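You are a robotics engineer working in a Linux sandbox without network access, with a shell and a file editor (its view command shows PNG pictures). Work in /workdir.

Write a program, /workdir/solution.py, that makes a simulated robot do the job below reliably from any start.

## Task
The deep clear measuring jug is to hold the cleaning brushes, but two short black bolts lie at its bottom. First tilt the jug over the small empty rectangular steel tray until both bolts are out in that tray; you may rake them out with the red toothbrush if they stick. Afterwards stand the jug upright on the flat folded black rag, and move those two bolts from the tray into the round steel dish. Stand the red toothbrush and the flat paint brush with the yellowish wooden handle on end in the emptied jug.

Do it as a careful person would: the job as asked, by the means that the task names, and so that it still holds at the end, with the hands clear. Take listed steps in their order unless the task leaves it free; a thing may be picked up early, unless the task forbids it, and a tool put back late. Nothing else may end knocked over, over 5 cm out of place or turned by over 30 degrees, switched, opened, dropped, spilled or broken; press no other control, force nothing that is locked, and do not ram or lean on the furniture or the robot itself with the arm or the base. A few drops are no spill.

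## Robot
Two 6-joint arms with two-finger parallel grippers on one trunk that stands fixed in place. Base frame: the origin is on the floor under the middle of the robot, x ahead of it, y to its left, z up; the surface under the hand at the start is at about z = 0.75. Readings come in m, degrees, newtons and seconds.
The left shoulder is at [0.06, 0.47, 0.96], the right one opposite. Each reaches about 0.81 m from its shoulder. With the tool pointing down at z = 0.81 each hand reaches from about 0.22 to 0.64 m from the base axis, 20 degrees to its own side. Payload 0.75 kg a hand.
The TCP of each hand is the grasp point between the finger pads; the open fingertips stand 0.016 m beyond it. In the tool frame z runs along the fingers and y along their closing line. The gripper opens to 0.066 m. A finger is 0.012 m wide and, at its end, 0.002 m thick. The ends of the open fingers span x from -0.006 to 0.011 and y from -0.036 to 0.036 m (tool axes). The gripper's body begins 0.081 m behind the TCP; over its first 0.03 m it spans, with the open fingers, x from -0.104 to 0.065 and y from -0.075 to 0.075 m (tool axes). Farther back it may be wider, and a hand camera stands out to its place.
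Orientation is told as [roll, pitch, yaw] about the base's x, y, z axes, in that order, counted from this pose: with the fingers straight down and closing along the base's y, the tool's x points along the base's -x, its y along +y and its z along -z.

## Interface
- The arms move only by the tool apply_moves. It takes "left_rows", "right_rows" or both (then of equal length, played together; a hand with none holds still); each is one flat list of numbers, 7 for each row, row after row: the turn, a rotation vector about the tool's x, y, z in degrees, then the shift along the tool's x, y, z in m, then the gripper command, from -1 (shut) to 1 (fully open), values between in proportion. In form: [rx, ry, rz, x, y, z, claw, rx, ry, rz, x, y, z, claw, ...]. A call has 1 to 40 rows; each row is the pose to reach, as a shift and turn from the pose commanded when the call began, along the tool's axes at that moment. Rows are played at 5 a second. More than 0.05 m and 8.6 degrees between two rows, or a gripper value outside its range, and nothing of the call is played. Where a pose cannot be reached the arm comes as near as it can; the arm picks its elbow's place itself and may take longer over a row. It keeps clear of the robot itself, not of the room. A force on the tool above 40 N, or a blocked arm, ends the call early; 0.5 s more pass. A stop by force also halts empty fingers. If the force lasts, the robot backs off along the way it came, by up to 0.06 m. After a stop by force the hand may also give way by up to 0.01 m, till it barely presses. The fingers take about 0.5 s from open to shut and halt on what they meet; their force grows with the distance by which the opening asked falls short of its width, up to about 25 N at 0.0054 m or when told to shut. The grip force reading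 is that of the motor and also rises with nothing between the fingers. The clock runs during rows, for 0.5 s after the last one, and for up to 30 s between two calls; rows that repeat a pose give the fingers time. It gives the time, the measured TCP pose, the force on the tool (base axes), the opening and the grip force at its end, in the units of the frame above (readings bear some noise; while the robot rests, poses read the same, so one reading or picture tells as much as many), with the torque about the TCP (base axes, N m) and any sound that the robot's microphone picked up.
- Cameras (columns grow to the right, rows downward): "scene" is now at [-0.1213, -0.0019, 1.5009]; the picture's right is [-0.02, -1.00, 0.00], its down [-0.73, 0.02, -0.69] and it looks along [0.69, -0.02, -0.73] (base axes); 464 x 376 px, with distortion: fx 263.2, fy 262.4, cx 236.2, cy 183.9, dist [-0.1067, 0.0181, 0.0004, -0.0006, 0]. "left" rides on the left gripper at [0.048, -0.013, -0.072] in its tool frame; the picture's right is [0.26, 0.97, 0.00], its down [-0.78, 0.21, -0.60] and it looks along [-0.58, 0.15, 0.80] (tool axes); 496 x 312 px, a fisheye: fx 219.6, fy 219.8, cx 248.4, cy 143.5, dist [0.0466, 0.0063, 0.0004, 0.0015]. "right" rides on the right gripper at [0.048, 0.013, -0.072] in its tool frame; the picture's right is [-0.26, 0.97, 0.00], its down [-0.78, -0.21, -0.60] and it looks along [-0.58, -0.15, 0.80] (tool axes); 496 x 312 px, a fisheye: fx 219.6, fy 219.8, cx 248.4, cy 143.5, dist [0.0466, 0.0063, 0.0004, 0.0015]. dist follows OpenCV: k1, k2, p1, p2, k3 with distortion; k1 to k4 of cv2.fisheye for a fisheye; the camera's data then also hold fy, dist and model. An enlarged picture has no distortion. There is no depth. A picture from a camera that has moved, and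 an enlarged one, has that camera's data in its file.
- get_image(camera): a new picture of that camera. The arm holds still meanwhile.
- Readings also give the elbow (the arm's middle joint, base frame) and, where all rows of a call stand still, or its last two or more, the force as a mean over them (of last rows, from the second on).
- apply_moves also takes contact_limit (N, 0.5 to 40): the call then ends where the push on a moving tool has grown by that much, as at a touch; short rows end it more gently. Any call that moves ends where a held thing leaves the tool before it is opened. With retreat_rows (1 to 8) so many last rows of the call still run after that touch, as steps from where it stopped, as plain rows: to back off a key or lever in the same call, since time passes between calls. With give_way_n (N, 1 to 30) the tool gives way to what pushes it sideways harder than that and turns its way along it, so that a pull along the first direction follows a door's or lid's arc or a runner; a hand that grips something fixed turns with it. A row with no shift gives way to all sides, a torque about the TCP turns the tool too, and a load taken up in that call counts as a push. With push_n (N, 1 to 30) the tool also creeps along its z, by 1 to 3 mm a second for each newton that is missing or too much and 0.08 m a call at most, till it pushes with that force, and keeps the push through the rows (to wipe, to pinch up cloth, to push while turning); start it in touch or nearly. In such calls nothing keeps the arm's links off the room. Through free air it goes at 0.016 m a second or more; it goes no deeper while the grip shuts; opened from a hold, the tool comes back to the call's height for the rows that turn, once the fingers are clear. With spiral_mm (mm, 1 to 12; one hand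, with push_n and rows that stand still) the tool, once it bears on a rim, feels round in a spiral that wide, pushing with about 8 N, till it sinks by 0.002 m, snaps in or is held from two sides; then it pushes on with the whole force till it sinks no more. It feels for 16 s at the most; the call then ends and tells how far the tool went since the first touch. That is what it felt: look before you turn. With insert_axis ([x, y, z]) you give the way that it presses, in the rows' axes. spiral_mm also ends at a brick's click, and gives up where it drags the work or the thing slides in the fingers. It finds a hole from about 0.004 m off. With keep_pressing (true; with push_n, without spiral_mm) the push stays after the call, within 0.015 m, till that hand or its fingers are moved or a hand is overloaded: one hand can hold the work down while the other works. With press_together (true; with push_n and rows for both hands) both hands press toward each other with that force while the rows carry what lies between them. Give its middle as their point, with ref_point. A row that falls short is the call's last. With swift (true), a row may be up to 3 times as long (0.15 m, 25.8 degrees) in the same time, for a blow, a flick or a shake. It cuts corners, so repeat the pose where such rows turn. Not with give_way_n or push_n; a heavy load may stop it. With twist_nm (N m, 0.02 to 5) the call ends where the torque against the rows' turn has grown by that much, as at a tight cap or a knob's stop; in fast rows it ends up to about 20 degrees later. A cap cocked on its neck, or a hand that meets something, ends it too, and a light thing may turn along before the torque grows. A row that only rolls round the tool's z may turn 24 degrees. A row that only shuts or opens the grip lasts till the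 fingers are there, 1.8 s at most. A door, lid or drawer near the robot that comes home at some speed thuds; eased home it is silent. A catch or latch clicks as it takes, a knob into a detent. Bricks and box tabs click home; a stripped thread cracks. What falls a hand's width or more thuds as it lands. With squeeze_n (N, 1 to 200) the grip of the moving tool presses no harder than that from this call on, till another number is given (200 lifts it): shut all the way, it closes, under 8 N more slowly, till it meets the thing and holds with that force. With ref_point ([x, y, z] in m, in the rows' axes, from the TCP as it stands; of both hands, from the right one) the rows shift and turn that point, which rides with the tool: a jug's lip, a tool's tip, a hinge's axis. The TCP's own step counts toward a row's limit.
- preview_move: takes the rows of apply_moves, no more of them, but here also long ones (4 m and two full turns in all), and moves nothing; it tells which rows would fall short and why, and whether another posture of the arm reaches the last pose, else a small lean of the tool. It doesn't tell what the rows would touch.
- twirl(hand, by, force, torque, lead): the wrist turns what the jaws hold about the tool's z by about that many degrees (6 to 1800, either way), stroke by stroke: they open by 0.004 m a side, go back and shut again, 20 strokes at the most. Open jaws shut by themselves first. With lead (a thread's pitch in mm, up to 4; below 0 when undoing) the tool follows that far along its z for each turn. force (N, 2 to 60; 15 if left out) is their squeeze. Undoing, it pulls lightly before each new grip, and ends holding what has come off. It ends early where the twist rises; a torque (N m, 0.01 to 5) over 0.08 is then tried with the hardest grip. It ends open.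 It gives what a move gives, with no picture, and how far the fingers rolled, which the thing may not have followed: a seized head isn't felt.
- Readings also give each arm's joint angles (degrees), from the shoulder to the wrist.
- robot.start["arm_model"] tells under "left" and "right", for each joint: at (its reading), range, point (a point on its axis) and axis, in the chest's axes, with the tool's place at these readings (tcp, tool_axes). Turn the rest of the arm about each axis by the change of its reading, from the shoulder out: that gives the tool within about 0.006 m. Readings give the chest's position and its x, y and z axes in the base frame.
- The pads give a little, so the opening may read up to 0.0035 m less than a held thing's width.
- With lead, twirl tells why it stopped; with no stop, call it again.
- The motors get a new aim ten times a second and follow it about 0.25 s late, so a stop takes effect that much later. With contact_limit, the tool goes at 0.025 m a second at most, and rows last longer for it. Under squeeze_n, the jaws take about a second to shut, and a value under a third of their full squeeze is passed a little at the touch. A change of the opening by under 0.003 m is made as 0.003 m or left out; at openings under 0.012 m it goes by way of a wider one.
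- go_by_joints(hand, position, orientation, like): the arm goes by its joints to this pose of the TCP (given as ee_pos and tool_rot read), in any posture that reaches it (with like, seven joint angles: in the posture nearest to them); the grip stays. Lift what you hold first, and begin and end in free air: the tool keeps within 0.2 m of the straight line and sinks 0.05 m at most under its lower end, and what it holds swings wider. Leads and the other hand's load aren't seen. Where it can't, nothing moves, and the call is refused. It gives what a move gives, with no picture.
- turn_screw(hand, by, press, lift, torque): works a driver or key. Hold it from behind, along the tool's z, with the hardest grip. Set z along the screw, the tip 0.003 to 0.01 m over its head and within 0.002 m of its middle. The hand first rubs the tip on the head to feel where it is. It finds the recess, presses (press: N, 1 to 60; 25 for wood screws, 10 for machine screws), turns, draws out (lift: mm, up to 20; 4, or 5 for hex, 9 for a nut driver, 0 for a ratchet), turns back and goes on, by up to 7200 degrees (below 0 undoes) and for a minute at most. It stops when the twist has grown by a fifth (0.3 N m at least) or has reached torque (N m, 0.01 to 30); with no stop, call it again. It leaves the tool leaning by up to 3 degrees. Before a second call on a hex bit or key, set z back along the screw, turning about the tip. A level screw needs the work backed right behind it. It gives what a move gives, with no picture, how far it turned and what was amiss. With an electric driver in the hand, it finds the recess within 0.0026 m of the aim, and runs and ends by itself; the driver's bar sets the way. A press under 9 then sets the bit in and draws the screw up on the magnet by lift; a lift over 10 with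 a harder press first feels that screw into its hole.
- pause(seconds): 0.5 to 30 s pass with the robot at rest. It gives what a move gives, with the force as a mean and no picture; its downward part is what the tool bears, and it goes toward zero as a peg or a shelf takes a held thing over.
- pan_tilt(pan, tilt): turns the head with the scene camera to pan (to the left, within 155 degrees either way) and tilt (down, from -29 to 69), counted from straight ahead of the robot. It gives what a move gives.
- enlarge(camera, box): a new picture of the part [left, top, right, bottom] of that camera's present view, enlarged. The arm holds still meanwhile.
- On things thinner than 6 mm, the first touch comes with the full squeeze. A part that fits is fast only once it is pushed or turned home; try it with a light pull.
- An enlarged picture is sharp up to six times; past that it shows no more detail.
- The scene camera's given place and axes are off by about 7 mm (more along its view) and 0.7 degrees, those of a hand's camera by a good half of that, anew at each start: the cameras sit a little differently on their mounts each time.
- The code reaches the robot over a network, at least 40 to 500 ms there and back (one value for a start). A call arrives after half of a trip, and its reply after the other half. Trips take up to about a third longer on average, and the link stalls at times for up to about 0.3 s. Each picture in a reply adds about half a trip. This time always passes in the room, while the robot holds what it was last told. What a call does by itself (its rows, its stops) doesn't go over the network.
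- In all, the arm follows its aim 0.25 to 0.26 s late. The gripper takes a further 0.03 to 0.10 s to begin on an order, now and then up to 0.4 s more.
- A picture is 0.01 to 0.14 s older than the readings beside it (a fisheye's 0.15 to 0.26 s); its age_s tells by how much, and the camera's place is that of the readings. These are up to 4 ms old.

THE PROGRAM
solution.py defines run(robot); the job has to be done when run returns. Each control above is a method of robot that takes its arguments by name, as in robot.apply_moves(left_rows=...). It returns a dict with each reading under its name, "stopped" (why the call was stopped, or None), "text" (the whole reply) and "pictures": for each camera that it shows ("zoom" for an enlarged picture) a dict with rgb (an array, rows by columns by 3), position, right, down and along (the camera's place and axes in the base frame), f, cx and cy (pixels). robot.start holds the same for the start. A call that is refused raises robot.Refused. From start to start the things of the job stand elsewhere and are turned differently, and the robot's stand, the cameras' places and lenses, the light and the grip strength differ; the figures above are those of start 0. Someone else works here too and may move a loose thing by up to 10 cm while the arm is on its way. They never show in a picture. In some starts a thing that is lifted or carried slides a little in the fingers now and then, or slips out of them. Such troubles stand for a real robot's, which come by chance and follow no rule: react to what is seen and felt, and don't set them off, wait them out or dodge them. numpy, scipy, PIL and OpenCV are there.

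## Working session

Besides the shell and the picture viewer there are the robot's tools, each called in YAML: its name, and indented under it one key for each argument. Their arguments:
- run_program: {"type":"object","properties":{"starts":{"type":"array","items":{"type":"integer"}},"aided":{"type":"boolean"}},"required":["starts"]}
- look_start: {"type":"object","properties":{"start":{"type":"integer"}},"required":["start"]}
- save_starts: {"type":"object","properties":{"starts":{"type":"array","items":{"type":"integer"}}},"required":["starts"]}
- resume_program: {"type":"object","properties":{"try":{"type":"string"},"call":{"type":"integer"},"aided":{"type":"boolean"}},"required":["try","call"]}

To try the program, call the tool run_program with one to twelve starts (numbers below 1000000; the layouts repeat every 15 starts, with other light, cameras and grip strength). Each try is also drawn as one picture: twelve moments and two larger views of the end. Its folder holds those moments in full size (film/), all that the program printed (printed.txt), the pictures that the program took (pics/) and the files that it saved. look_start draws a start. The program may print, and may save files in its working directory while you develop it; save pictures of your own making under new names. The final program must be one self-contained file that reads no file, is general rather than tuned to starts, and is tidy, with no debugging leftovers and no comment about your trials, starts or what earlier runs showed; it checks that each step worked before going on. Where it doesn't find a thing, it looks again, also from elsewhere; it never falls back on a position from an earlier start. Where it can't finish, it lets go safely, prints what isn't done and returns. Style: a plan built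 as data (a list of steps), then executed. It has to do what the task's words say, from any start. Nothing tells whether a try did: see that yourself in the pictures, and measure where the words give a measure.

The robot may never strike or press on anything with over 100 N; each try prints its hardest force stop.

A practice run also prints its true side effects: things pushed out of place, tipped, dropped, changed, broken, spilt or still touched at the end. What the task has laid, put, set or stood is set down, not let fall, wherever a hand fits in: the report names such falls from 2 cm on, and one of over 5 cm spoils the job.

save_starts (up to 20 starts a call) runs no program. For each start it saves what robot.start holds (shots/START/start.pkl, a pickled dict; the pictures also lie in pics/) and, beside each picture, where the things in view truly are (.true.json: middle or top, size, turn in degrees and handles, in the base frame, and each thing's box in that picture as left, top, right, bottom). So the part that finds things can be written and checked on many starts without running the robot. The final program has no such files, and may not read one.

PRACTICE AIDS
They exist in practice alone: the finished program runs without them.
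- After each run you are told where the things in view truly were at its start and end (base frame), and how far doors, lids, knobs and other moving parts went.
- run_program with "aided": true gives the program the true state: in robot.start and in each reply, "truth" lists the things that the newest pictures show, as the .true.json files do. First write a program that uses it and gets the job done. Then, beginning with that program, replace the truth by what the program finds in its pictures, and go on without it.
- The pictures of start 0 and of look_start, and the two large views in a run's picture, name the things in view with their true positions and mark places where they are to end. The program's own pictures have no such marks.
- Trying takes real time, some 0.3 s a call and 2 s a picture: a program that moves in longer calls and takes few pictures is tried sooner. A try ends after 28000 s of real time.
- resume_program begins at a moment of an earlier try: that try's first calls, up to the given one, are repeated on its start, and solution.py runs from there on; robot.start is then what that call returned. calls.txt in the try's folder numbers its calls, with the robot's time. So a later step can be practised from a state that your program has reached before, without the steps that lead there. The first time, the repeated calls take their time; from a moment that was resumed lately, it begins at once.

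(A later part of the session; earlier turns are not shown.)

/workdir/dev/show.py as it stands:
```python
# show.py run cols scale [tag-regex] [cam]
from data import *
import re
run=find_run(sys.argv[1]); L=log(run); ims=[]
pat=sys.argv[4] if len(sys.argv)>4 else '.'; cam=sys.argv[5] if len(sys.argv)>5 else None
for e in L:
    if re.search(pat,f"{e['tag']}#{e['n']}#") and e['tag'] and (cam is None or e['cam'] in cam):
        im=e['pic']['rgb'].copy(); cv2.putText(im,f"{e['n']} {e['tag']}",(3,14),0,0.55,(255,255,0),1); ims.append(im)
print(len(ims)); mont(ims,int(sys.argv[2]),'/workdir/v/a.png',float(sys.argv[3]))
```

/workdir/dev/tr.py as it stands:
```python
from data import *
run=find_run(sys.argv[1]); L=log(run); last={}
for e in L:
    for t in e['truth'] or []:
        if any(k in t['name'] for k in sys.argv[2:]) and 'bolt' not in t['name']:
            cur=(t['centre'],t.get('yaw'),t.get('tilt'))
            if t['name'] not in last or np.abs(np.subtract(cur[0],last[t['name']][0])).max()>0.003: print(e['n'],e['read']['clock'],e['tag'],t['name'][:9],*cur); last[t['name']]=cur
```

View /workdir/runs/019_start2/film.png

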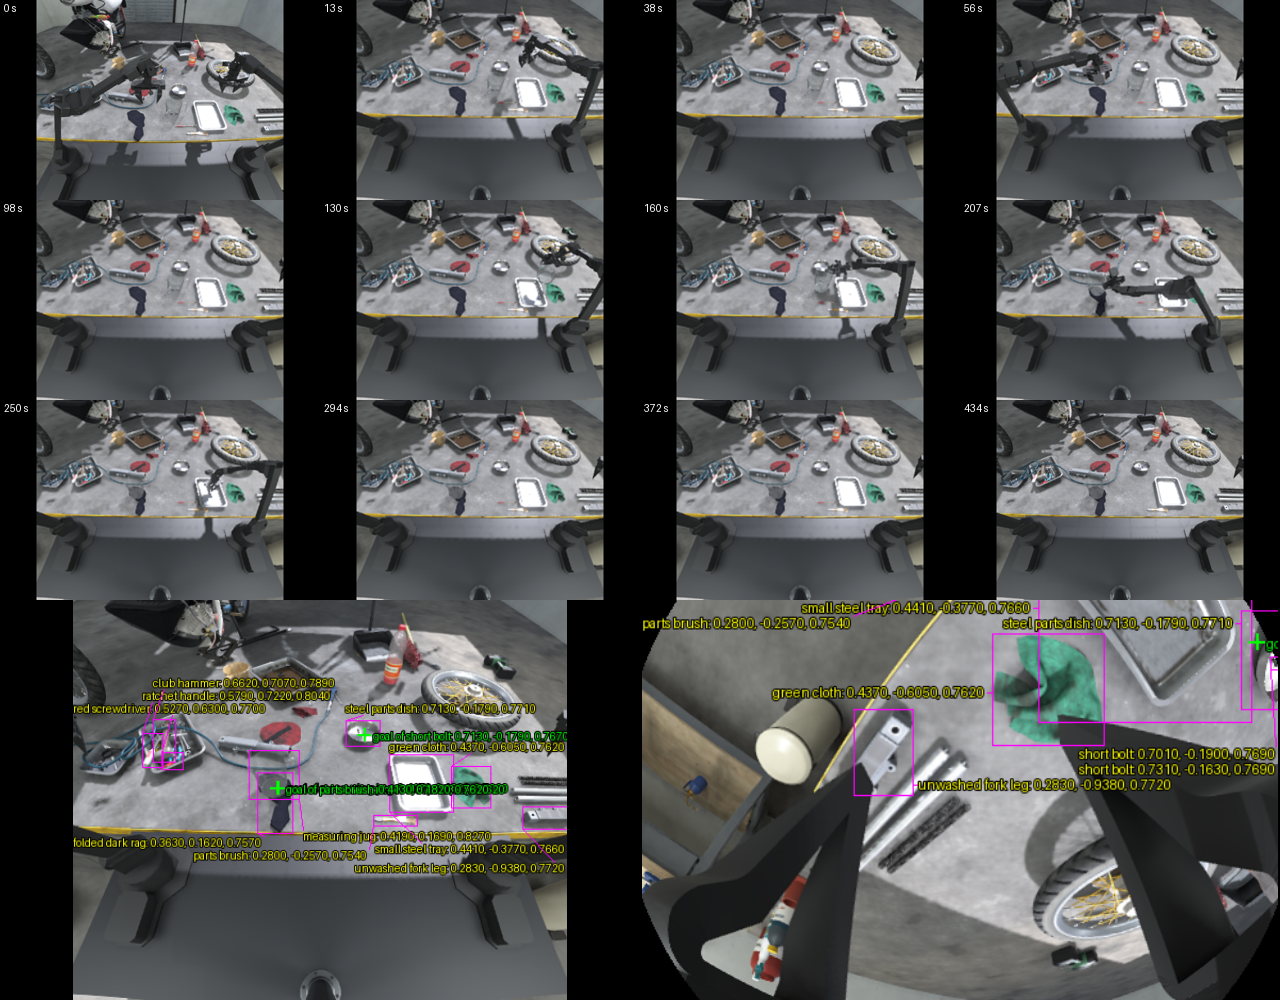

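```bash
cd /workdir/runs && f(){ sed 's/np.float64//g' $1/out.txt | grep -B$3 -A$4 -m$5 "$2" | cut -c1-170; echo -----; }; f 019_start11 'held thing left the tool; the commanded pose is now the measured one\.$' 14 0 2; f 019_start1 'has moved' 7 0 1;  cd ../dev; for s in 0 1 2 7; do echo $s; python3 tr.py 019_start$s 'steel tray'; done; python3 show.py 019_start7 4 0.9 'check_hold|brush_stands'
```

```text
> sight paint brush
   search paint brush 2 [('(0.269,0.025,0.750 yaw 132 tilt 0)', (0.44))]
  #258 t=628.5 r n=4 p=[ 0.321 -0.034  0.8  ] z=[-0.33  0.37 -0.87] q=[  47.   41.   84.   40.   56. -105.] w=0.0318 gf=0.2 F=[-10.3, -12.3, 3.4]
  #259 t=630.2 r n=5 p=[ 0.312 -0.024  0.781] z=[-0.34  0.37 -0.87] q=[  48.   44.   84.   41.   54. -106.] w=0.0318 gf=0.1 F=[-9.8, -12.5, 5.1]
  #260 t=632.0 r n=4 p=[ 0.311 -0.015  0.77 ] z=[-0.32  0.39 -0.86] q=[  49.   45.   83.   43.   51. -107.] w=0.0318 gf=0.1 F=[3.4, 3.1, 5.4]
  #261 t=633.5 r n=4 p=[ 0.309 -0.016  0.768] z=[-0.33  0.38 -0.86] q=[  49.   45.   83.   42.   51. -106.] w=0.0302 gf=0.0 F=[3.0, 4.6, 6.0]
  #262 t=635.0 r n=3 p=[ 0.309 -0.017  0.768] z=[-0.33  0.38 -0.86] q=[  49.   45.   83.   42.   52. -106.] w=0.0155 gf=21.5 F=[4.5, 6.2, 8.4]
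  #263 t=637.5 r n=8 p=[ 0.309 -0.017  0.817] z=[-0.33  0.38 -0.87] q=[  49.   40.   83.   39.   57. -101.] w=0.0155 gf=21.4 F=[3.0, 2.4, -9.8]
> check_hold
   seat score 0.35 was 0.18 each [(0.2), (0.34)]
   seat change mm [ 0. -0.  0.] deg [0. 0. 0.]
> put
> bring
  #266 t=640.3 r n=29 p=[ 0.309 -0.017  0.821] z=[-0.33  0.38 -0.87] q=[  49.   39.   83.   39.   57. -101.] w=0.0 gf=16.1 F=[-3.6, -4.1, -0.6] stopped in row 1 (right ha
While trying to stand the paint brush in the jug: the right arm was stopped: stopped in row 1 (right hand): the held thing left the tool; the commanded pose is now the me
--
   search paint brush 1 [('(0.276,0.009,0.750 yaw 119 tilt 0)', (0.73))]
> sight paint brush
   search paint brush 1 [('(0.279,0.007,0.750 yaw 120 tilt 0)', (0.69))]
> fetch paint brush
> take paint brush
  #277 t=693.7 r n=26 p=[ 0.329 -0.057  0.809] z=[-0.38  0.36 -0.85] q=[ 44.  40.  85.  40.  60. -93.] w=0.032 gf=0.1 F=[2.4, 1.1, 5.6]
> sight paint brush
   search paint brush 2 [('(0.280,0.012,0.750 yaw 123 tilt 0)', (0.47))]
  #280 t=696.9 r n=4 p=[ 0.331 -0.049  0.803] z=[-0.4   0.34 -0.85] q=[ 44.  43.  81.  39.  63. -95.] w=0.032 gf=0.1 F=[-14.0, -12.5, 4.5]
  #281 t=698.6 r n=5 p=[ 0.321 -0.041  0.782] z=[-0.4   0.33 -0.85] q=[ 46.  45.  81.  40.  61. -95.] w=0.032 gf=0.0 F=[3.3, -0.3, 4.8]
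  #282 t=700.2 r n=4 p=[ 0.316 -0.036  0.771] z=[-0.4   0.34 -0.85] q=[ 47.  46.  81.  41.  58. -95.] w=0.0315 gf=0.1 F=[1.5, -3.6, 10.0]
  #283 t=701.3 r n=2 p=[ 0.317 -0.035  0.771] z=[-0.4   0.34 -0.85] q=[ 47.  46.  81.  41.  59. -95.] w=0.0305 gf=0.2 F=[-12.7, -19.0, 11.8]
  #284 t=702.8 r n=3 p=[ 0.316 -0.033  0.769] z=[-0.4   0.34 -0.85] q=[ 47.  47.  81.  41.  59. -95.] w=0.0155 gf=20.5 F=[-1.7, -5.2, 9.0]
  #285 t=705.6 r n=8 p=[ 0.316 -0.033  0.818] z=[-0.4   0.33 -0.85] q=[ 47.  41.  80.  39.  63. -91.] w=0.0 gf=16.9 F=[-3.6, -4.4, -1.2] stopped in row 8 (right hand): th
While trying to stand the paint brush in the jug: the right arm was stopped: stopped in row 8 (right hand): the held thing left the tool; the commanded pose is now the me
-----
   search toothbrush 1 [('(0.280,0.011,0.750 yaw 148 tilt 0)', (0.93))]
> fetch toothbrush
> take toothbrush
  #191 t=399.8 r n=3 p=[ 0.261 -0.631  1.102] z=[ 0.  0. -1.] q=[-39. -19. 102.   1.  96.  -4.] w=0.0315 gf=0.0 F=[-4.8, 4.9, -5.4]
  #192 t=406.7 r n=31 p=[ 0.365 -0.04   0.801] z=[-0.54  0.33 -0.77] q=[  41.   55.   61.   38.   80. -119.] w=0.0315 gf=0.0 F=[5.1, 2.3, 4.3]
> sight toothbrush
   search toothbrush 2 [('(0.365,-0.037,0.750 yaw -30 tilt 0)', (0.91))]
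While trying to stand the toothbrush in the jug: the toothbrush has moved.
-----
0
4 7.5  small ste [0.43, -0.38, 0.766] -90.0 0
160 319.2 sight dish small ste [0.434, -0.374, 0.766] -90.0 0
1
4 8.1  small ste [0.43, -0.28, 0.766] -90.0 0
168 339.5 sight dish small ste [0.431, -0.274, 0.766] -90.0 0
2
4 7.5  small ste [0.43, -0.38, 0.766] -90.0 0
169 328.8 sight dish small ste [0.441, -0.377, 0.766] -90.0 0
7
4 8.0  small ste [0.43, -0.28, 0.766] -90.0 0
123 251.9 sight dish small ste [0.433, -0.28, 0.766] -90.0 0
160 312.9 sight dish small ste [0.435, -0.277, 0.766] -90.0 0
20
```

View /workdir/v/a.png

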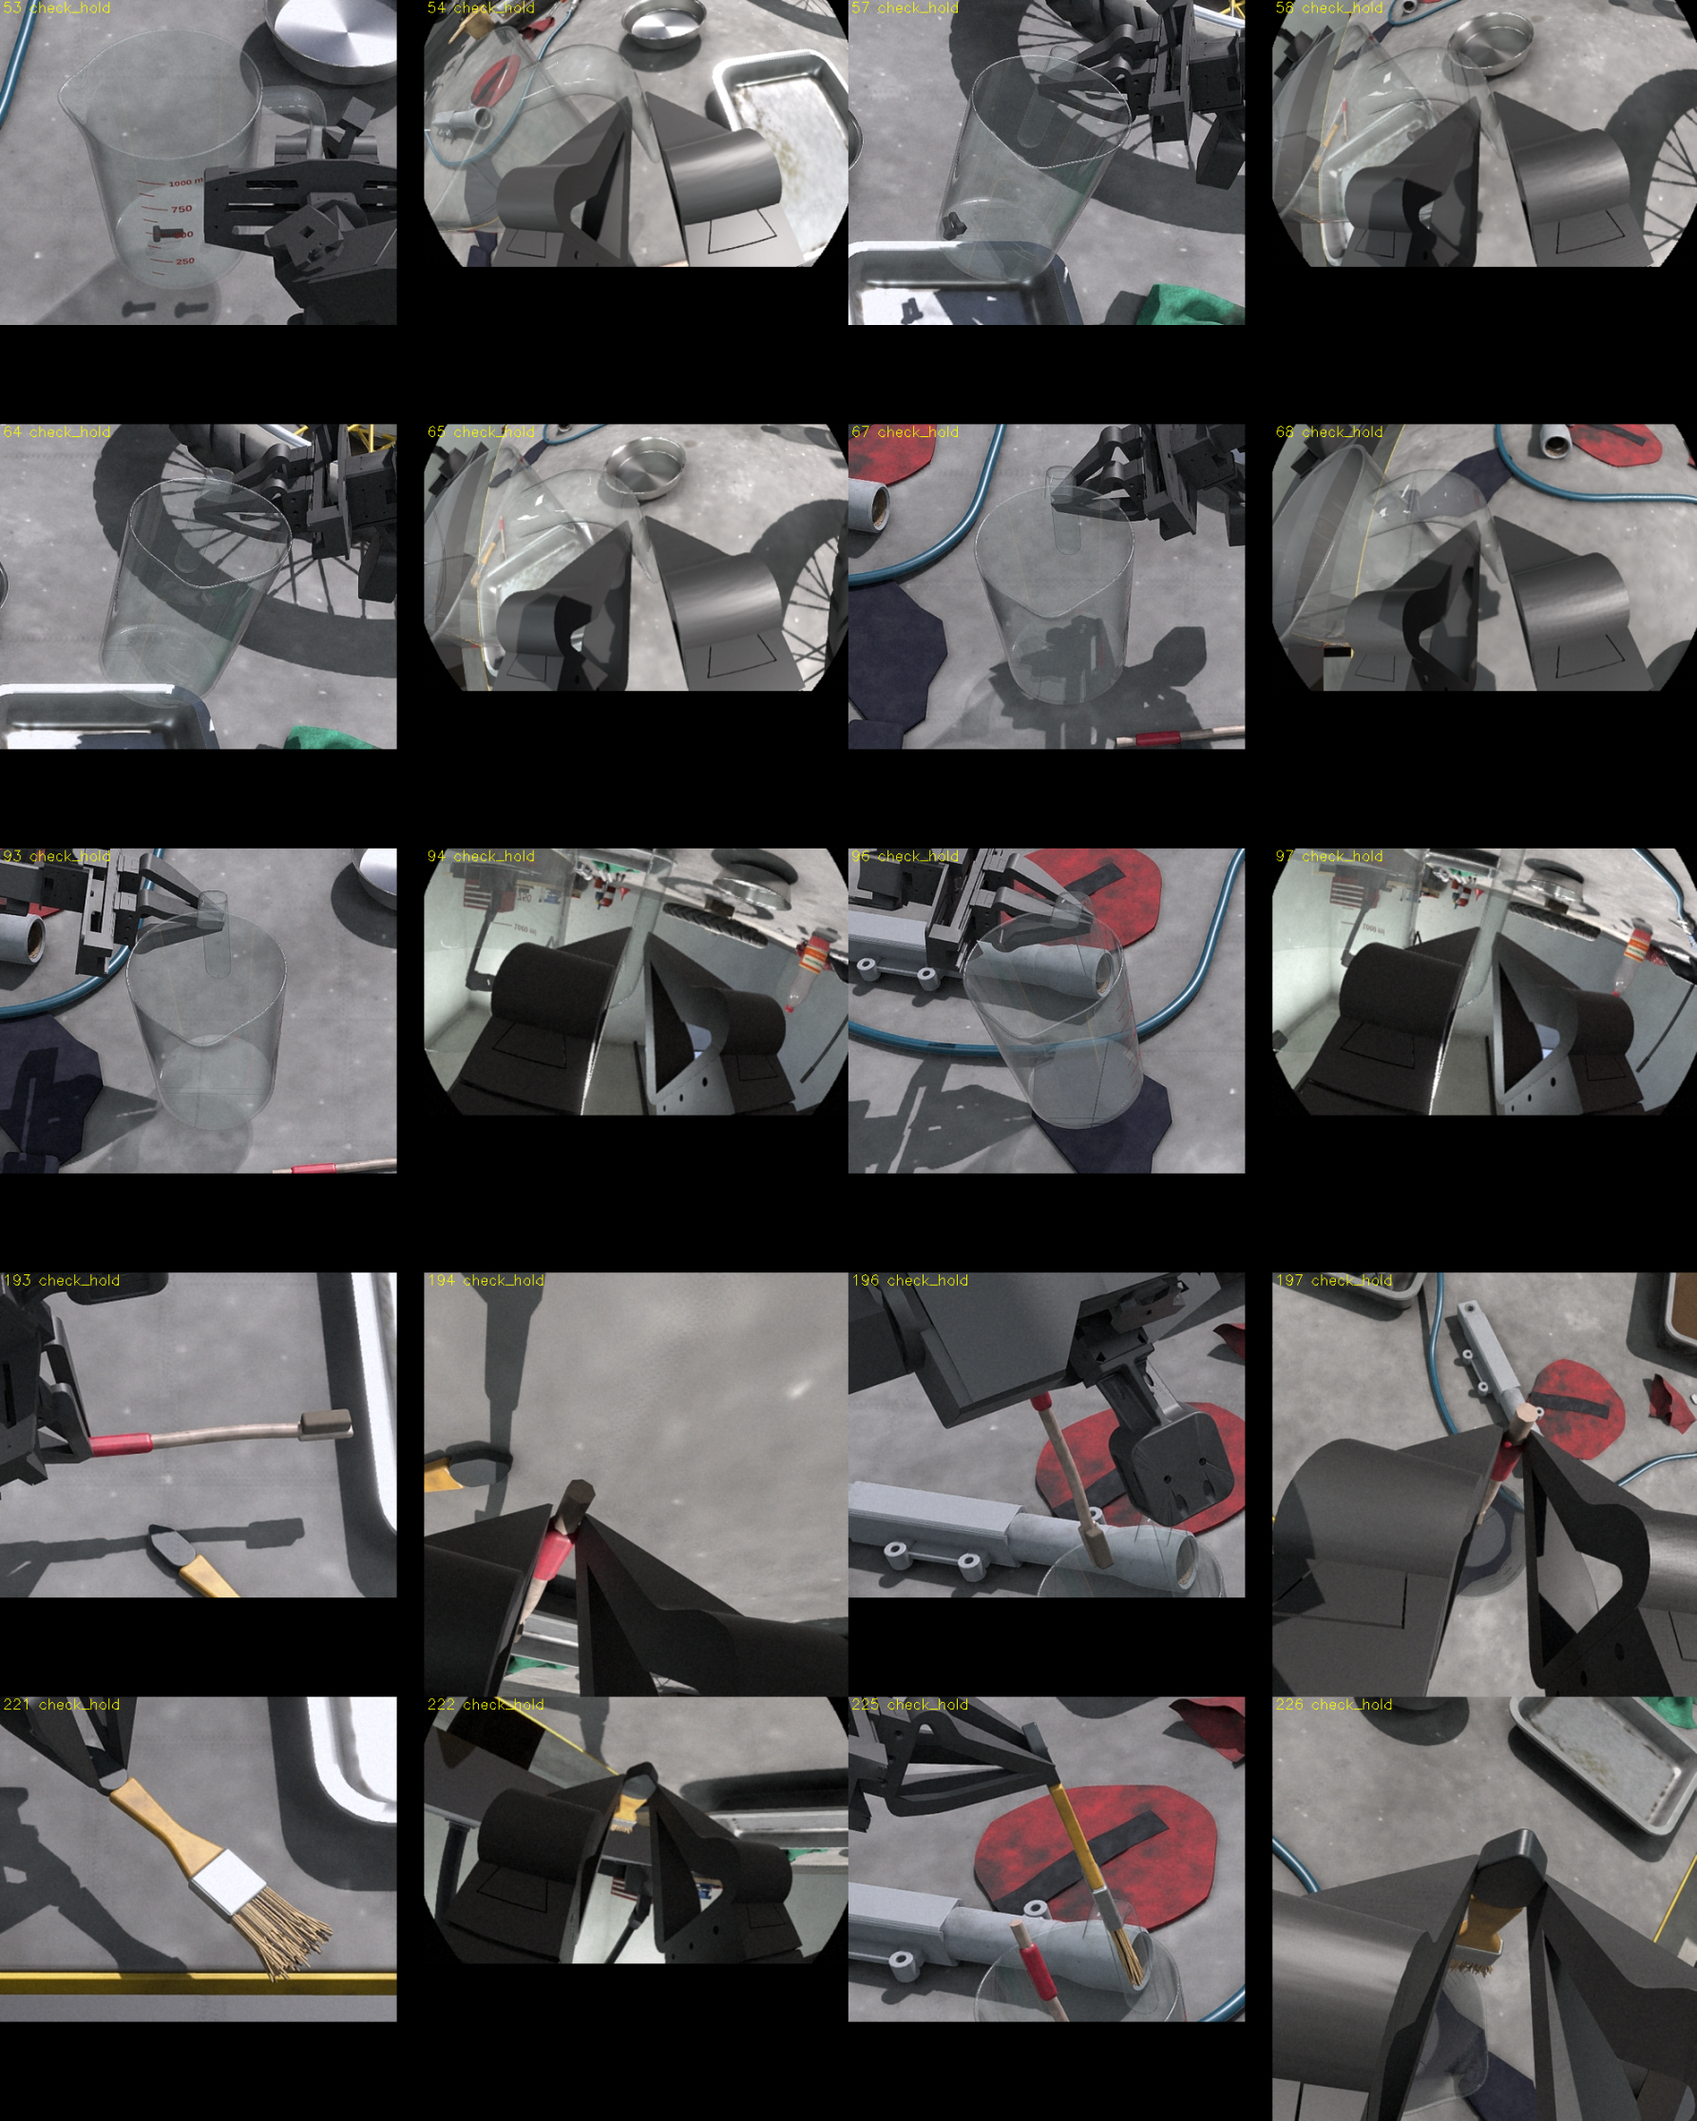

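```bash
cd /workdir && ls && wc -l src/*.py && cat build.sh && cat src/00_head.py src/10_geometry.py src/20_views.py
```

```text
__pycache__
build.sh
dev
mont.py
pics
runs
shots
solution.py
src
start0
v
   22 src/00_head.py
  118 src/10_geometry.py
  133 src/20_views.py
  213 src/25_things.py
   74 src/27_shapes.py
  209 src/30_arm.py
  164 src/40_calibration.py
  106 src/50_rig.py
  190 src/60_planning.py
  363 src/70_job.py
   42 src/80_plan.py
 1634 total
#!/bin/bash
# build.sh            -> final file;  build.sh extra.py ... -> with development hooks
cd /workdir
if [ $# -eq 0 ]; then cat src/*.py > solution.py; else cat src/*.py dev/hook.py "$@" > solution.py; fi
cat src/*.py > dev/sol.py
python3 -m py_compile solution.py
"""Empty a measuring jug of two bolts, put the bolts in a dish and stand two brushes in the jug.

The program first calibrates its arms and cameras against each other on the grain of the bench.
It then finds each thing by its outline and colours, and works through a list of steps, each of
which is checked in new pictures before the next one begins.
"""
import functools
import itertools
import math
from collections import namedtuple

import cv2
import numpy as np
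from scipy.optimize import least_squares
from scipy.spatial import ConvexHull, KDTree
from scipy.spatial.transform import Rotation

TABLE = 0.75                                # height of the bench
BENCH = (0.15, 0.88, -0.62, 0.62)           # x and y range in which things are sought
HANDS = ("right", "left")


# ---------------------------------------------------------------- geometry

UP = np.array([0.0, 0.0, 1.0])


class Trouble(Exception):
    """A step could not be done as planned."""


def unit(v):
    v = np.asarray(v, float)
    return v / (np.linalg.norm(v, axis=-1, keepdims=True) + 1e-12)


def wrap(angle):
    return (angle + 180.0) % 360.0 - 180.0


def turn(vector):
    """Rotation matrix of a rotation vector in degrees."""
    return cv2.Rodrigues(np.radians(np.asarray(vector, float)))[0]


def turn_vector(matrix):
    return Rotation.from_matrix(matrix).as_rotvec(degrees=True)


def about_y(angle):
    c, s = math.cos(math.radians(angle)), math.sin(math.radians(angle))
    return np.array([[c, 0.0, s], [0.0, 1.0, 0.0], [-s, 0.0, c]])


def about_z(angle):
    c, s = math.cos(math.radians(angle)), math.sin(math.radians(angle))
    return np.array([[c, -s, 0.0], [s, c, 0.0], [0.0, 0.0, 1.0]])


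def heading(angle):
    return about_z(angle)[:, 0]


def bearing(v):
    return math.degrees(math.atan2(v[1], v[0]))


def span(a, b):
    """Distance between two points as seen from above."""
    return math.hypot(a[0] - b[0], a[1] - b[1])


def at_height(point, z):
    return np.array([point[0], point[1], z])


def aim(azimuth, lean=0.0, roll=0.0):
    """Tool axes: fingers down, leaned toward the azimuth, then rolled about themselves."""
    return about_z(azimuth) @ about_y(180.0 - lean) @ about_z(roll)


class Pose:
    """A place p with axes R, or an array of them."""

    def __init__(self, p, R):
        self.p, self.R = np.array(p, float), np.array(R, float)

    def __matmul__(self, other):
        return Pose(self.p + (self.R @ other.p[..., None])[..., 0], self.R @ other.R)

    def __getitem__(self, index):
        return Pose(self.p[index], self.R[index])

    def __call__(self, points):
        return np.asarray(points, float) @ self.R.T + self.p

    def inverse(self):
        return Pose(-self.R.T @ self.p, self.R.T)

    def shifted(self, by):
        return Pose(self.p + by, self.R)

    def raised(self, by):
        return self.shifted(by * UP)

    def toward(self, other, share):
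        swing = turn_vector(other.R @ self.R.T)
        return Pose(self.p + share * (other.p - self.p), turn(share * swing) @ self.R)

    def gap(self, other):
        """Distance in m and angle in degrees to another pose."""
        cosine = (np.trace(other.R @ self.R.T) - 1) / 2
        return np.linalg.norm(other.p - self.p), math.degrees(math.acos(min(1.0, max(-1.0, cosine))))

    @property
    def yaw(self):
        return bearing(self.R[:, 0])

    @property
    def tilt(self):
        return math.degrees(math.acos(min(1.0, max(-1.0, self.R[2, 2]))))


def stacked(poses):
    return Pose([pose.p for pose in poses], [pose.R for pose in poses])


def in_steps(poses, length=0.02, angle=6.0):
    """The same chain of poses with no step longer than this."""
    steps = poses[:1]
    for a, b in zip(poses, poses[1:]):
        count = int(max(np.divide(a.gap(b), (length, angle)))) + 1
        steps += [a.toward(b, (k + 1) / count) for k in range(count)]
    return steps


def lying(x, y, yaw, z=TABLE):
    return Pose([x, y, z], about_z(yaw))


# ---------------------------------------------------------------- pictures

class Grid:
    """A level raster: rows run along x, columns along y."""

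    def __init__(self, bounds, step):
        self.step = step
        self.xs = np.arange(bounds[0], bounds[1], step)
        self.ys = np.arange(bounds[2], bounds[3], step)
        self.shape = (len(self.xs), len(self.ys))

    @classmethod
    def around(cls, centre, radius, step):
        return cls((centre[0] - radius, centre[0] + radius, centre[1] - radius, centre[1] + radius), step)

    def points(self, z):
        x, y = np.meshgrid(self.xs, self.ys, indexing="ij")
        return np.stack([x, y, np.full_like(x, z)], -1)

    def place(self, row, column):
        return np.stack([self.xs[0] + row * self.step, self.ys[0] + column * self.step], -1)


class View:
    """A picture with the pose of its camera; `free` marks the pixels that show the room."""

    def __init__(self, picture, pose=None):
        self.picture = picture
        self.rgb = np.ascontiguousarray(picture["rgb"])
        axes = np.array([picture[k] for k in ("right", "down", "along")], float).T
        self.pose = pose or Pose(picture["position"], Rotation.from_matrix(axes).as_matrix())
        self.focal = np.array([picture["f"], picture.get("fy", picture["f"])], float)
        self.centre = np.array([picture["cx"], picture["cy"]], float)
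        self.lens = picture.get("model")
        self.free = np.zeros(self.rgb.shape[:2], np.uint8)
        self.free[2:-2, 2:-2] = 1
        if self.lens == "fisheye":
            v, u = np.indices(self.free.shape)
            self.free[np.hypot(u - self.centre[0], v - self.centre[1]) > 0.48 * self.free.shape[1]] = 0

    @property
    def log_grey(self):
        return np.log(self.rgb.mean(2, dtype=np.float32) + 8)

    def colours(self):
        """Brightness, redness, the mild yellow of wood, and edges; not a number where the room is hidden."""
        red, green, blue = np.moveaxis(np.log(self.rgb.astype(np.float32) + 12), -1, 0)
        grey = (red + green + blue) / 3
        yellow = green - blue - np.median((green - blue)[self.free > 0])
        edges = np.log(blur(np.hypot(*np.gradient(blur(grey, 0.7))), 1.0) + 0.008)
        colours = np.dstack([grey, blur(red - green, 0.7), blur(np.minimum(yellow, 0.5 - yellow), 0.8), edges])
        colours[self.free == 0] = np.nan
        return colours

    def project(self, points):
        x, y, z = np.moveaxis((np.asarray(points, float) - self.pose.p) @ self.pose.R, -1, 0)
        if self.lens == "fisheye":
            r = np.hypot(x, y) + 1e-12
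            t = np.arctan2(r, z)
            gain = t * np.polyval([*self.picture["dist"][::-1], 1.0], t * t) / r
            u, v = gain * x, gain * y
        else:
            u, v = x / np.maximum(z, 1e-3), y / np.maximum(z, 1e-3)
            if self.lens:
                k1, k2, p1, p2, k3 = self.picture["dist"]
                r2 = u * u + v * v
                gain = np.polyval([k3, k2, k1, 1.0], r2)
                u, v = (u * gain + 2 * p1 * u * v + p2 * (r2 + 2 * u * u),
                        v * gain + 2 * p2 * u * v + p1 * (r2 + 2 * v * v))
        return np.stack([u, v], -1) * self.focal + self.centre

    def hide(self, points):
        """Marks the pixels behind a convex body as unknown."""
        ahead = points[(points - self.pose.p) @ self.pose.R[:, 2] > 0.01]
        if len(ahead) > 2:
            hull = cv2.convexHull(np.clip(self.project(ahead), -9000, 9000).astype(np.int32))
            cv2.fillConvexPoly(self.free, hull, 0)
            cv2.polylines(self.free, [hull], True, 0, 5)

    def shows(self, points):
        return pick_pixels(self.free, self.project(points), cv2.INTER_NEAREST) > 0

    def flatten(self, image, grid, z):
        """The image as seen from above on the level z, and where that is known."""
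        pixels = self.project(grid.points(z))
        return pick_pixels(image, pixels), pick_pixels(self.free, pixels, cv2.INTER_NEAREST)

    def box(self, points):
        """The part of this picture that holds the points, or None if they lie outside it."""
        pixels = self.project(points).reshape(-1, 2)
        size = np.array(self.free.shape[::-1])
        low, high = np.clip(pixels.min(0), 0, size - 1), np.clip(pixels.max(0), 0, size - 1)
        return [int(v) for v in (*low, *np.ceil(high))] if (high - low).min() > 8 else None


def pick_pixels(image, pixels, how=cv2.INTER_LINEAR, border=0):
    """Values of an image at an array of pixel positions."""
    shape = pixels.shape[:-1]
    flat = np.clip(pixels, -1e4, 1e4).astype(np.float32).reshape(-1, shape[-1] if shape else 1, 2)
    return cv2.remap(image, flat, None, how, borderValue=(border,) * 4).reshape(shape + image.shape[2:])


def blur(image, sigma):
    return cv2.GaussianBlur(image, (0, 0), sigma)


def blur_within(image, mask, sigma):
    return blur(image * mask, sigma) / (blur(mask, sigma) + 1e-6)


def disc(radius):
    return cv2.getStructuringElement(cv2.MORPH_ELLIPSE, (2 * radius + 1, 2 * radius + 1))


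def meet_level(origin, rays, z=TABLE):
    return origin + rays * ((z - origin[2]) / rays[..., 2])[..., None]


def mosaic(views, step=0.001):
    """Joins views from one place into one that looks straight down on the bench."""
    grid, eye = Grid((BENCH[0], BENCH[1] + 0.1, *BENCH[2:]), step), views[0].pose.p
    total, weight = 0.0, 1e-6
    for view in views:
        inside = view.flatten(cv2.distanceTransform(view.free, cv2.DIST_L2, 3), grid, TABLE)[0][..., None]
        total, weight = total + inside * view.flatten(view.rgb, grid, TABLE)[0], weight + inside
    joined = View(dict(rgb=(total / weight).astype(np.uint8), position=eye, right=[0, 1, 0], down=[1, 0, 0],
                       along=-UP, f=(eye[2] - TABLE) / step, cx=(eye[1] - grid.ys[0]) / step,
                       cy=(eye[0] - grid.xs[0]) / step))
    joined.free &= weight[..., 0] > 1
    return joined
```

```bash
cd /workdir && cat src/25_things.py src/27_shapes.py
```

```text
# ---------------------------------------------------------------- what the things look like

# Each probe compares a colour measure at one point of a thing with that at two points beside it.
Probes = namedtuple("Probes", "points tint full weight")
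BRIGHT, RED, WOOD, EDGE, DARK, PALE = range(6)
TINTS = np.r_[np.eye(4), -np.eye(4)[[BRIGHT, WOOD]]].astype(np.float32)


def probes(here, sides, z, tint, full, weight):
    """Probes at points given in mm, with the offsets of their two neighbours."""
    here = np.array(here, float)
    flat = np.stack([here, here + sides[0], here + sides[1]], 1)
    ones = np.ones(len(here))
    return Probes(np.dstack([flat, z * np.ones(flat.shape[:2])]) * 1e-3, (ones * tint).astype(int),
                  ones * full, ones * weight / len(here))


def loop_probes(corners, count, offsets, *rest):
    """Probes round an anticlockwise outline; the three offsets count outward from it."""
    closed = np.array([*corners, corners[0]], float)
    marks = np.r_[0, np.cumsum(np.linalg.norm(np.diff(closed, axis=0), axis=1))]
    at = (np.arange(count) + 0.5) * marks[-1] / count
    here, ahead, behind = (np.stack([np.interp(at + d, marks, c) for c in closed.T], 1) for d in (0, 1, -1))
    out = unit(ahead - behind)[:, ::-1] * [1, -1]
    return probes(here + offsets[0] * out, [(o - offsets[0]) * out for o in offsets[1:]], *rest)


def bar_probes(start, end, width, *rest):
    """Probes along the x axis that look to both sides of it."""
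    return probes([[x, 0] for x in np.linspace(start, end, 5)], ([0, width], [0, -width]), *rest)


def joined(*parts, share=1.0):
    whole = Probes(*(np.concatenate(field) for field in zip(*parts)))
    return whole._replace(weight=share * whole.weight / whole.weight.sum())


def ring(radius, count=72):
    angles = np.linspace(0, 2 * np.pi, count, endpoint=False)
    return np.reshape(radius, (-1, 1)) * np.stack([np.cos(angles), np.sin(angles)], 1)


def rounded_box(half_x, half_y, radius):
    arc = ring(radius, 32) @ about_z(5.6)[:2, :2].T
    return arc + np.sign(arc) * [half_x - radius, half_y - radius]


# The jug's x axis points to its spout, that of a brush to its bristles, that of the rag to its wide part.
JUG_HEIGHT, JUG_FLOOR, JUG_LIP = 0.1445, 0.003, np.array([0.0702, 0.0, 0.1445])
JUG_RIM = ring(58.8 + 11.4 * np.exp(-(wrap(np.arange(0, 360, 5)) / 17.5) ** 2))
RAG_OUTLINE = ((-33, 3), (-30, 24), (-97, 53), (-137, 25), (-97, -22), (-44, -26), (-31, -44), (5, -47),
               (38, -64), (76, -58), (96, -38), (130, -13), (138, 27), (126, 63), (58, 61))
RAG_MIDDLE = np.array([0.057, 0.0, 0.0])
BRUSHES = {"toothbrush": (-0.082, 0.081), "paint brush": (-0.075, 0.076)}       # x of the two ends
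# the outline and the height of what other things can rest on
FLOORS = {"tray": (rounded_box(120, 81, 16), 0.002), "dish": (ring(58), 0.012), "rag": (RAG_OUTLINE, 0.006),
          "jug": (ring(48), JUG_FLOOR)}


def scale_probes():
    """Probes on the red strokes and figures of the jug's scale."""
    heights = np.array([19.5, 35, 51, 65.5, 80, 93.5, 107, 120])[:, None]
    strokes, figures = ((50 + 0.06 * heights) * heading(azimuth)[:2] for azimuth in (71.3, 102))
    return joined(probes(strokes, (0, 0), heights + [0, 4, -4], RED, 0.08, 1),
                  probes(strokes, (0, 6 * heading(-19)[:2]), heights + [0, 4, 0], RED, 0.08, 1),
                  probes(figures[1::2], (0, 0), heights[1::2] + [0, 8, -8], RED, 0.08, 0.5), share=1.2)


def bolt_probes():
    axis = [[x, 0] for x in (-8, -4, 0, 4, 8)]
    return joined(*(probes(axis, sides, 5, DARK, 0.5, 1) for sides in ([[0, 8]] * 2, [[0, -8]] * 2, [[0, 8], [0, -8]])),
                  probes([[-8, 0], [8, 0]], [[[-8, 0], [8, 0]]] * 2, 5, DARK, 0.5, 1.5),
                  probes([[9, -4], [9, 4]], [[[0, -6], [0, 6]]] * 2, 5, DARK, 0.5, 0.7))


# probes, the yaws worth trying, the step of the search and the least score of a find
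Kind = namedtuple("Kind", "probes yaws step enough")
KINDS = {
    "jug": Kind(joined(loop_probes(JUG_RIM, 60, (0, -2.5, 2.5), 144.5, BRIGHT, 0.06, 2),
                       loop_probes(JUG_RIM, 30, (0, -5, 5), 144.5, EDGE, 0.4, 1),
                       loop_probes(ring(48), 20, (0, -3, 3), 3, BRIGHT, 0.04, 0.8), scale_probes()),
                np.arange(0, 360, 24), 0.0015, 0.3),
    "tray": Kind(joined(loop_probes(rounded_box(140.5, 102.5, 35), 40, (-3, 4, 7), 33, BRIGHT, 0.3, 2),
                        loop_probes(rounded_box(140.5, 102.5, 35), 20, (-6, -15, -17), 33, BRIGHT, 0.3, 1)),
                 np.arange(0, 180, 4), 0.003, 0.45),
    "dish": Kind(joined(loop_probes(ring(73.5), 48, (0, -8, 7), 40, EDGE, 0.5, 4),
                        loop_probes(ring(35), 12, (0, 60, 60), 12, BRIGHT, 0.3, 1)),
                 np.zeros(1), 0.0015, 0.45),
    "rag": Kind(joined(loop_probes(RAG_OUTLINE, 50, (-5, 7, 7), 6, DARK, 0.5, 1)), np.arange(0, 360, 6), 0.004, 0.5),
    "toothbrush": Kind(joined(bar_probes(-61, -31, 10, 7, RED, 0.35, 3),
                              probes([[-61, 0], [-31, 0]], [[[-9, 0], [9, 0]]] * 2, 7, RED, 0.3, 1),
                              bar_probes(-15, 45, 9, 7, RED, 0.07, 1), bar_probes(-15, 45, 9, 7, BRIGHT, 0.2, 1),
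                              probes([[46, 0]], ([16, 0], [26, 0]), 7, BRIGHT, 0.3, 0.5)),
                       np.arange(0, 360, 5), 0.002, 0.5),
    "paint brush": Kind(joined(bar_probes(-40, 0, 13, 7, WOOD, 0.12, 3), bar_probes(46, 66, 22, 7, WOOD, 0.12, 1),
                               bar_probes(-40, 0, 12, 7, BRIGHT, 0.3, 1), bar_probes(19, 38, 17, 7, BRIGHT, 0.3, 1),
                               probes([[19, 0], [29, 6], [29, -6], [38, 0]], ([-29, 0], [26, 0]), 7, PALE, 0.1, 1.5),
                               probes([[-41, 0], [11, 0]], [[[-8, 0], [8, 0]]] * 2, 7, WOOD, 0.12, 1.5),
                               probes([[10, -8], [10, 8]], [[[0, -8], [0, 8]]] * 2, 7, WOOD, 0.12, 1)),
                        np.arange(0, 360, 5), 0.002, 0.45),
    "bolt": Kind(bolt_probes(), np.arange(0, 360, 15), 0.0015, 0.5)}


# ---------------------------------------------------------------- finding them

def tally(samples, full):
    """What probes add to a score and to the share that was seen, from their three samples in a view."""
    value = np.tanh((samples[0] - np.maximum(samples[1], samples[2])) / full)
    seen = value == value
    return np.where(seen, np.maximum(value, -0.3), 0), seen


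def likeness(views, model, places, axes):
    """How well the views agree with a thing at each of many poses, up to one."""
    points = model.points.reshape(-1, 3) @ np.swapaxes(axes, 1, 2) + places[:, None]
    total, known = 0.0, 0.0
    for view in views:
        colours = pick_pixels(view.colours, view.project(points), border=np.nan).reshape(len(places), -1, 3, 4)
        value, seen = tally(np.einsum("pnkc,nc->kpn", colours, TINTS[model.tint]), model.full)
        total, known = total + value @ model.weight, known + seen @ model.weight
    return total / np.maximum(known, 0.7)


def best_view(views, model, pose):
    return max(likeness([view], model, pose.p[None], pose.R[None])[0] for view in views)


def refine(views, model, pose, shift, swing, about=np.zeros(3), first=1000):
    """The pose nearby that fits the views best, and its score.

    Shift and swing give the doubt along and about the thing's own axes, in m and degrees.
    """
    chance = np.random.default_rng(0)
    free = np.r_[shift, swing] > 0
    middle, spread = np.zeros(free.sum()), np.diag(np.r_[shift, swing][free] ** 2)

    def placed(changes):
        full = np.zeros((len(changes), 6))
        full[:, free] = changes
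        turns = Rotation.from_rotvec(full[:, 3:], degrees=True).as_matrix()
        return pose(full[:, :3] + about - turns @ about), pose.R @ turns

    best = middle[None]
    for share in (1, 2, 3, 4, 4, 4):
        changes = np.r_[best, chance.multivariate_normal(middle, spread, first // share)]
        best = changes[np.argsort(-likeness(views, model, *placed(changes)))[:12]]
        middle, spread = best.mean(0), 1.5 * np.cov(best.T) + 0.05 * spread
    places, axes = placed(best[:1])
    return Pose(places[0], axes[0]), likeness(views, model, places, axes)[0]


def score_map(views, kind, grid, z):
    """For each cell of the grid the best score of an upright thing there."""
    level = np.ptp(kind.probes.points[..., 2], axis=1) == 0
    model, step = Probes(*(field[level] for field in kind.probes)), grid.step
    edge = int(np.abs(model.points[..., :2]).max() * 1.5 / step) + 1
    wide = Grid((grid.xs[0] - edge * step, grid.xs[-1] + (edge + 0.5) * step,
                 grid.ys[0] - edge * step, grid.ys[-1] + (edge + 0.5) * step), step)
    keys = list(zip(model.points[:, 0, 2], model.tint))
    flats = [{(height, tint): pick_pixels(view.colours @ TINTS[tint], view.project(wide.points(z + height)), border=np.nan)
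              for height, tint in set(keys)} for view in views]
    rows, columns = grid.shape
    best = np.full(grid.shape, -1.0, np.float32)
    for yaw in kind.yaws:
        cells = np.round((model.points @ about_z(yaw).T)[..., :2] / step).astype(int) + edge
        total, known = np.zeros((2, *grid.shape), np.float32)
        for flat, (key, three, full, weight) in itertools.product(flats, zip(keys, cells, model.full, model.weight)):
            value, seen = tally([flat[key][i:i + rows, j:j + columns] for i, j in three], np.float32(full))
            total += np.float32(weight) * value
            known += np.float32(weight) * seen
        best = np.maximum(best, total / np.maximum(known, 0.7))
    return best


def search(views, name, grid, z=TABLE, allowed=True, count=3):
    """The likeliest poses of an upright thing within the grid, each with its score, the best one first."""
    kind = KINDS[name]
    scores = np.where(allowed, score_map(views, kind, grid, z), -1.0)
    swing = 2.5 * (len(kind.yaws) > 1)
    turns = np.array([about_z(yaw) for yaw in (range(0, 360, 2) if swing else [0])])
    found = []
    for _ in range(count):
        row, column = np.unravel_index(scores.argmax(), grid.shape)
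        scores[max(row - 4, 0):row + 5, max(column - 4, 0):column + 5] = -1.0
        place = at_height(grid.place(row, column), z)
        yaw = likeness(views, kind.probes, np.tile(place, (len(turns), 1)), turns).argmax()
        found.append(refine(views, kind.probes, Pose(place, turns[yaw]), (grid.step, grid.step, 0), (0, 0, swing)))
    return sorted(found, key=lambda find: -find[1])


def find_bolts(views, grid, z, allowed):
    """Poses of the distinct bolts that lie on the level z, the clearest first."""
    bolts, shank = [], np.linspace([-0.007, 0, 0], [0.007, 0, 0], 8)
    for pose, score in search(views, "bolt", grid, z, allowed, count=6):
        apart = (np.linalg.norm(pose(shank)[:, None] - other(shank), axis=-1).min() > 0.006 for other in bolts)
        if score >= KINDS["bolt"].enough and all(apart):
            bolts.append(pose)
    return bolts


def find_standing(view, name, jug):
    """The pose of a brush on its bristles in the jug that fits the view best, and its score."""
    chance, count = np.random.default_rng(0), 20000
    feet, tops = (jug(np.c_[radius * np.sqrt(chance.random((count, 1))) * unit(chance.normal(size=(count, 2))),
                            np.full(count, z)]) for radius, z in ((0.045, JUG_FLOOR), (0.075, JUG_HEIGHT)))
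    down = unit(feet - tops)
    across = unit(np.cross(view.pose.p - jug.p, down))
    axes = np.stack([down, across, np.cross(down, across)], -1)
    places = feet - axes @ [BRUSHES[name][1], 0.0, 0.0045]
    best = likeness([view], KINDS[name].probes, places, axes).argmax()
    return refine([view], KINDS[name].probes, Pose(places[best], axes[best]), (0.002, 0.002, 0), (0, 2, 2))


# ---------------------------------------------------------------- solid shapes, as clouds of points

BEAM_FRONT, BEAM_TOP = 0.187, 0.84          # the beam that carries the arms
TIP = np.array([0.0045, 0.0, 0.016])        # between the fingertips, in tool axes


def loft(sections, spacing):
    """Points on the skin that joins outlines given in mm, each with its height."""
    rings = [np.c_[outline, np.full(len(outline), z)] for outline, z in sections]

    def between(a, b):
        return np.linspace(a, b, int(np.linalg.norm(b - a, axis=-1).max() / spacing) + 2)

    skin = np.concatenate([between(a, b) for a, b in zip(rings, rings[1:])])
    points = np.concatenate([between(skin[:, k - 1], skin[:, k]).reshape(-1, 3) for k in range(skin.shape[1])])
    return 1e-3 * points[np.unique(np.round(points / spacing), axis=0, return_index=True)[1]]


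def square(x0, x1, y0, y1):
    return np.array([[x0, y0], [x1, y0], [x1, y1], [x0, y1]], float)


def block(x0, x1, y0, y1, z0, z1, spacing):
    return loft([(square(x0, x1, y0, y1), z) for z in (z0, z1)], spacing)


# height, x range, and inner and outer face of a finger
FINGER = loft([(square(*outline), z) for z, *outline in (
    (16, -1, 10, 0, 2), (0, -7, 12, 1.4, 9), (-20, -15, 17, 3, 18), (-40, -24, 21, 4.8, 27),
    (-52, -27, 28, 5.8, 28), (-75, -20, 20, 7.7, 28))], 4)
HAND_BODY = (block(-22, 22, -76, 76, -73, -100, 10), block(20, 66, -26, 26, -70, -105, 10),
             block(-115, -20, -22, 22, -92, -138, 10), block(-40, 40, -40, 40, -100, -235, 16))
HAND_CORNERS = np.concatenate(HAND_BODY)[ConvexHull(np.concatenate(HAND_BODY)).vertices]


def hand_parts(opening):
    return [(FINGER + [0, opening / 2, 0]) * [1, side, 1] for side in (-1, 1)] + list(HAND_BODY)


def hand_outline(opening):
    return np.concatenate(hand_parts(opening))


JUG_HANDLE = np.r_[block(-90, -58, -10, 10, 129, 139, 3), block(-101, -90, -10, 10, 25, 135, 3)]
SOLIDS = {
    "jug": np.r_[loft([(ring(50), 0), (ring(58), 130), (JUG_RIM, 144.5)], 3), JUG_HANDLE],
    "tray": loft([(rounded_box(*size), z) for z, *size in (
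        (3, 115, 76, 12), (8, 120, 81, 16), (33, 128, 90, 24), (33, 140.5, 102.5, 35))], 2),
    "dish": loft([(ring(58), 12), (ring(71), 38), (ring(75), 41)], 3),
    "rag": loft([(np.array(RAG_OUTLINE[:6]), z) for z in (0, 14)], 4),
    "toothbrush": np.r_[block(-82, 53, -5, 5, 0, 9, 3), block(53, 81, -6, 6, 0, 15, 3)],
    "paint brush": np.r_[block(-75, 0, -8, 8, 0, 9, 3), block(0, 76, -14, 14, 0, 9, 3)],
    "bolt": np.r_[block(-11.5, 6, -3.5, 3.5, 0, 8, 2), block(6, 11.5, -5.5, 5.5, 0, 11, 2)]}


class Room:
    """Tells how far points are from the beam and from things, given as pairs of a name and a pose."""

    def __init__(self, things):
        self.tree = KDTree(np.concatenate([np.zeros((1, 3))] + [pose(SOLIDS[name]) for name, pose in things]))

    def clearance(self, points, enough=0.015):
        beam = np.maximum(points[:, 0] - BEAM_FRONT, points[:, 2] - BEAM_TOP).min()
        return min(beam, enough, self.tree.query(points, distance_upper_bound=enough)[0].min())


def rests_on(name, pose, points):
    """Which of the points lie over the floor of the tray, the dish or the rag."""
    corners = np.array(FLOORS[name][0], np.float32)
    local = 1e3 * pose.inverse()(points)[..., :2]
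    inside = [cv2.pointPolygonTest(corners, (x, y), False) >= 0 for x, y in local.reshape(-1, 2)]
    return np.reshape(inside, local.shape[:-1])
```

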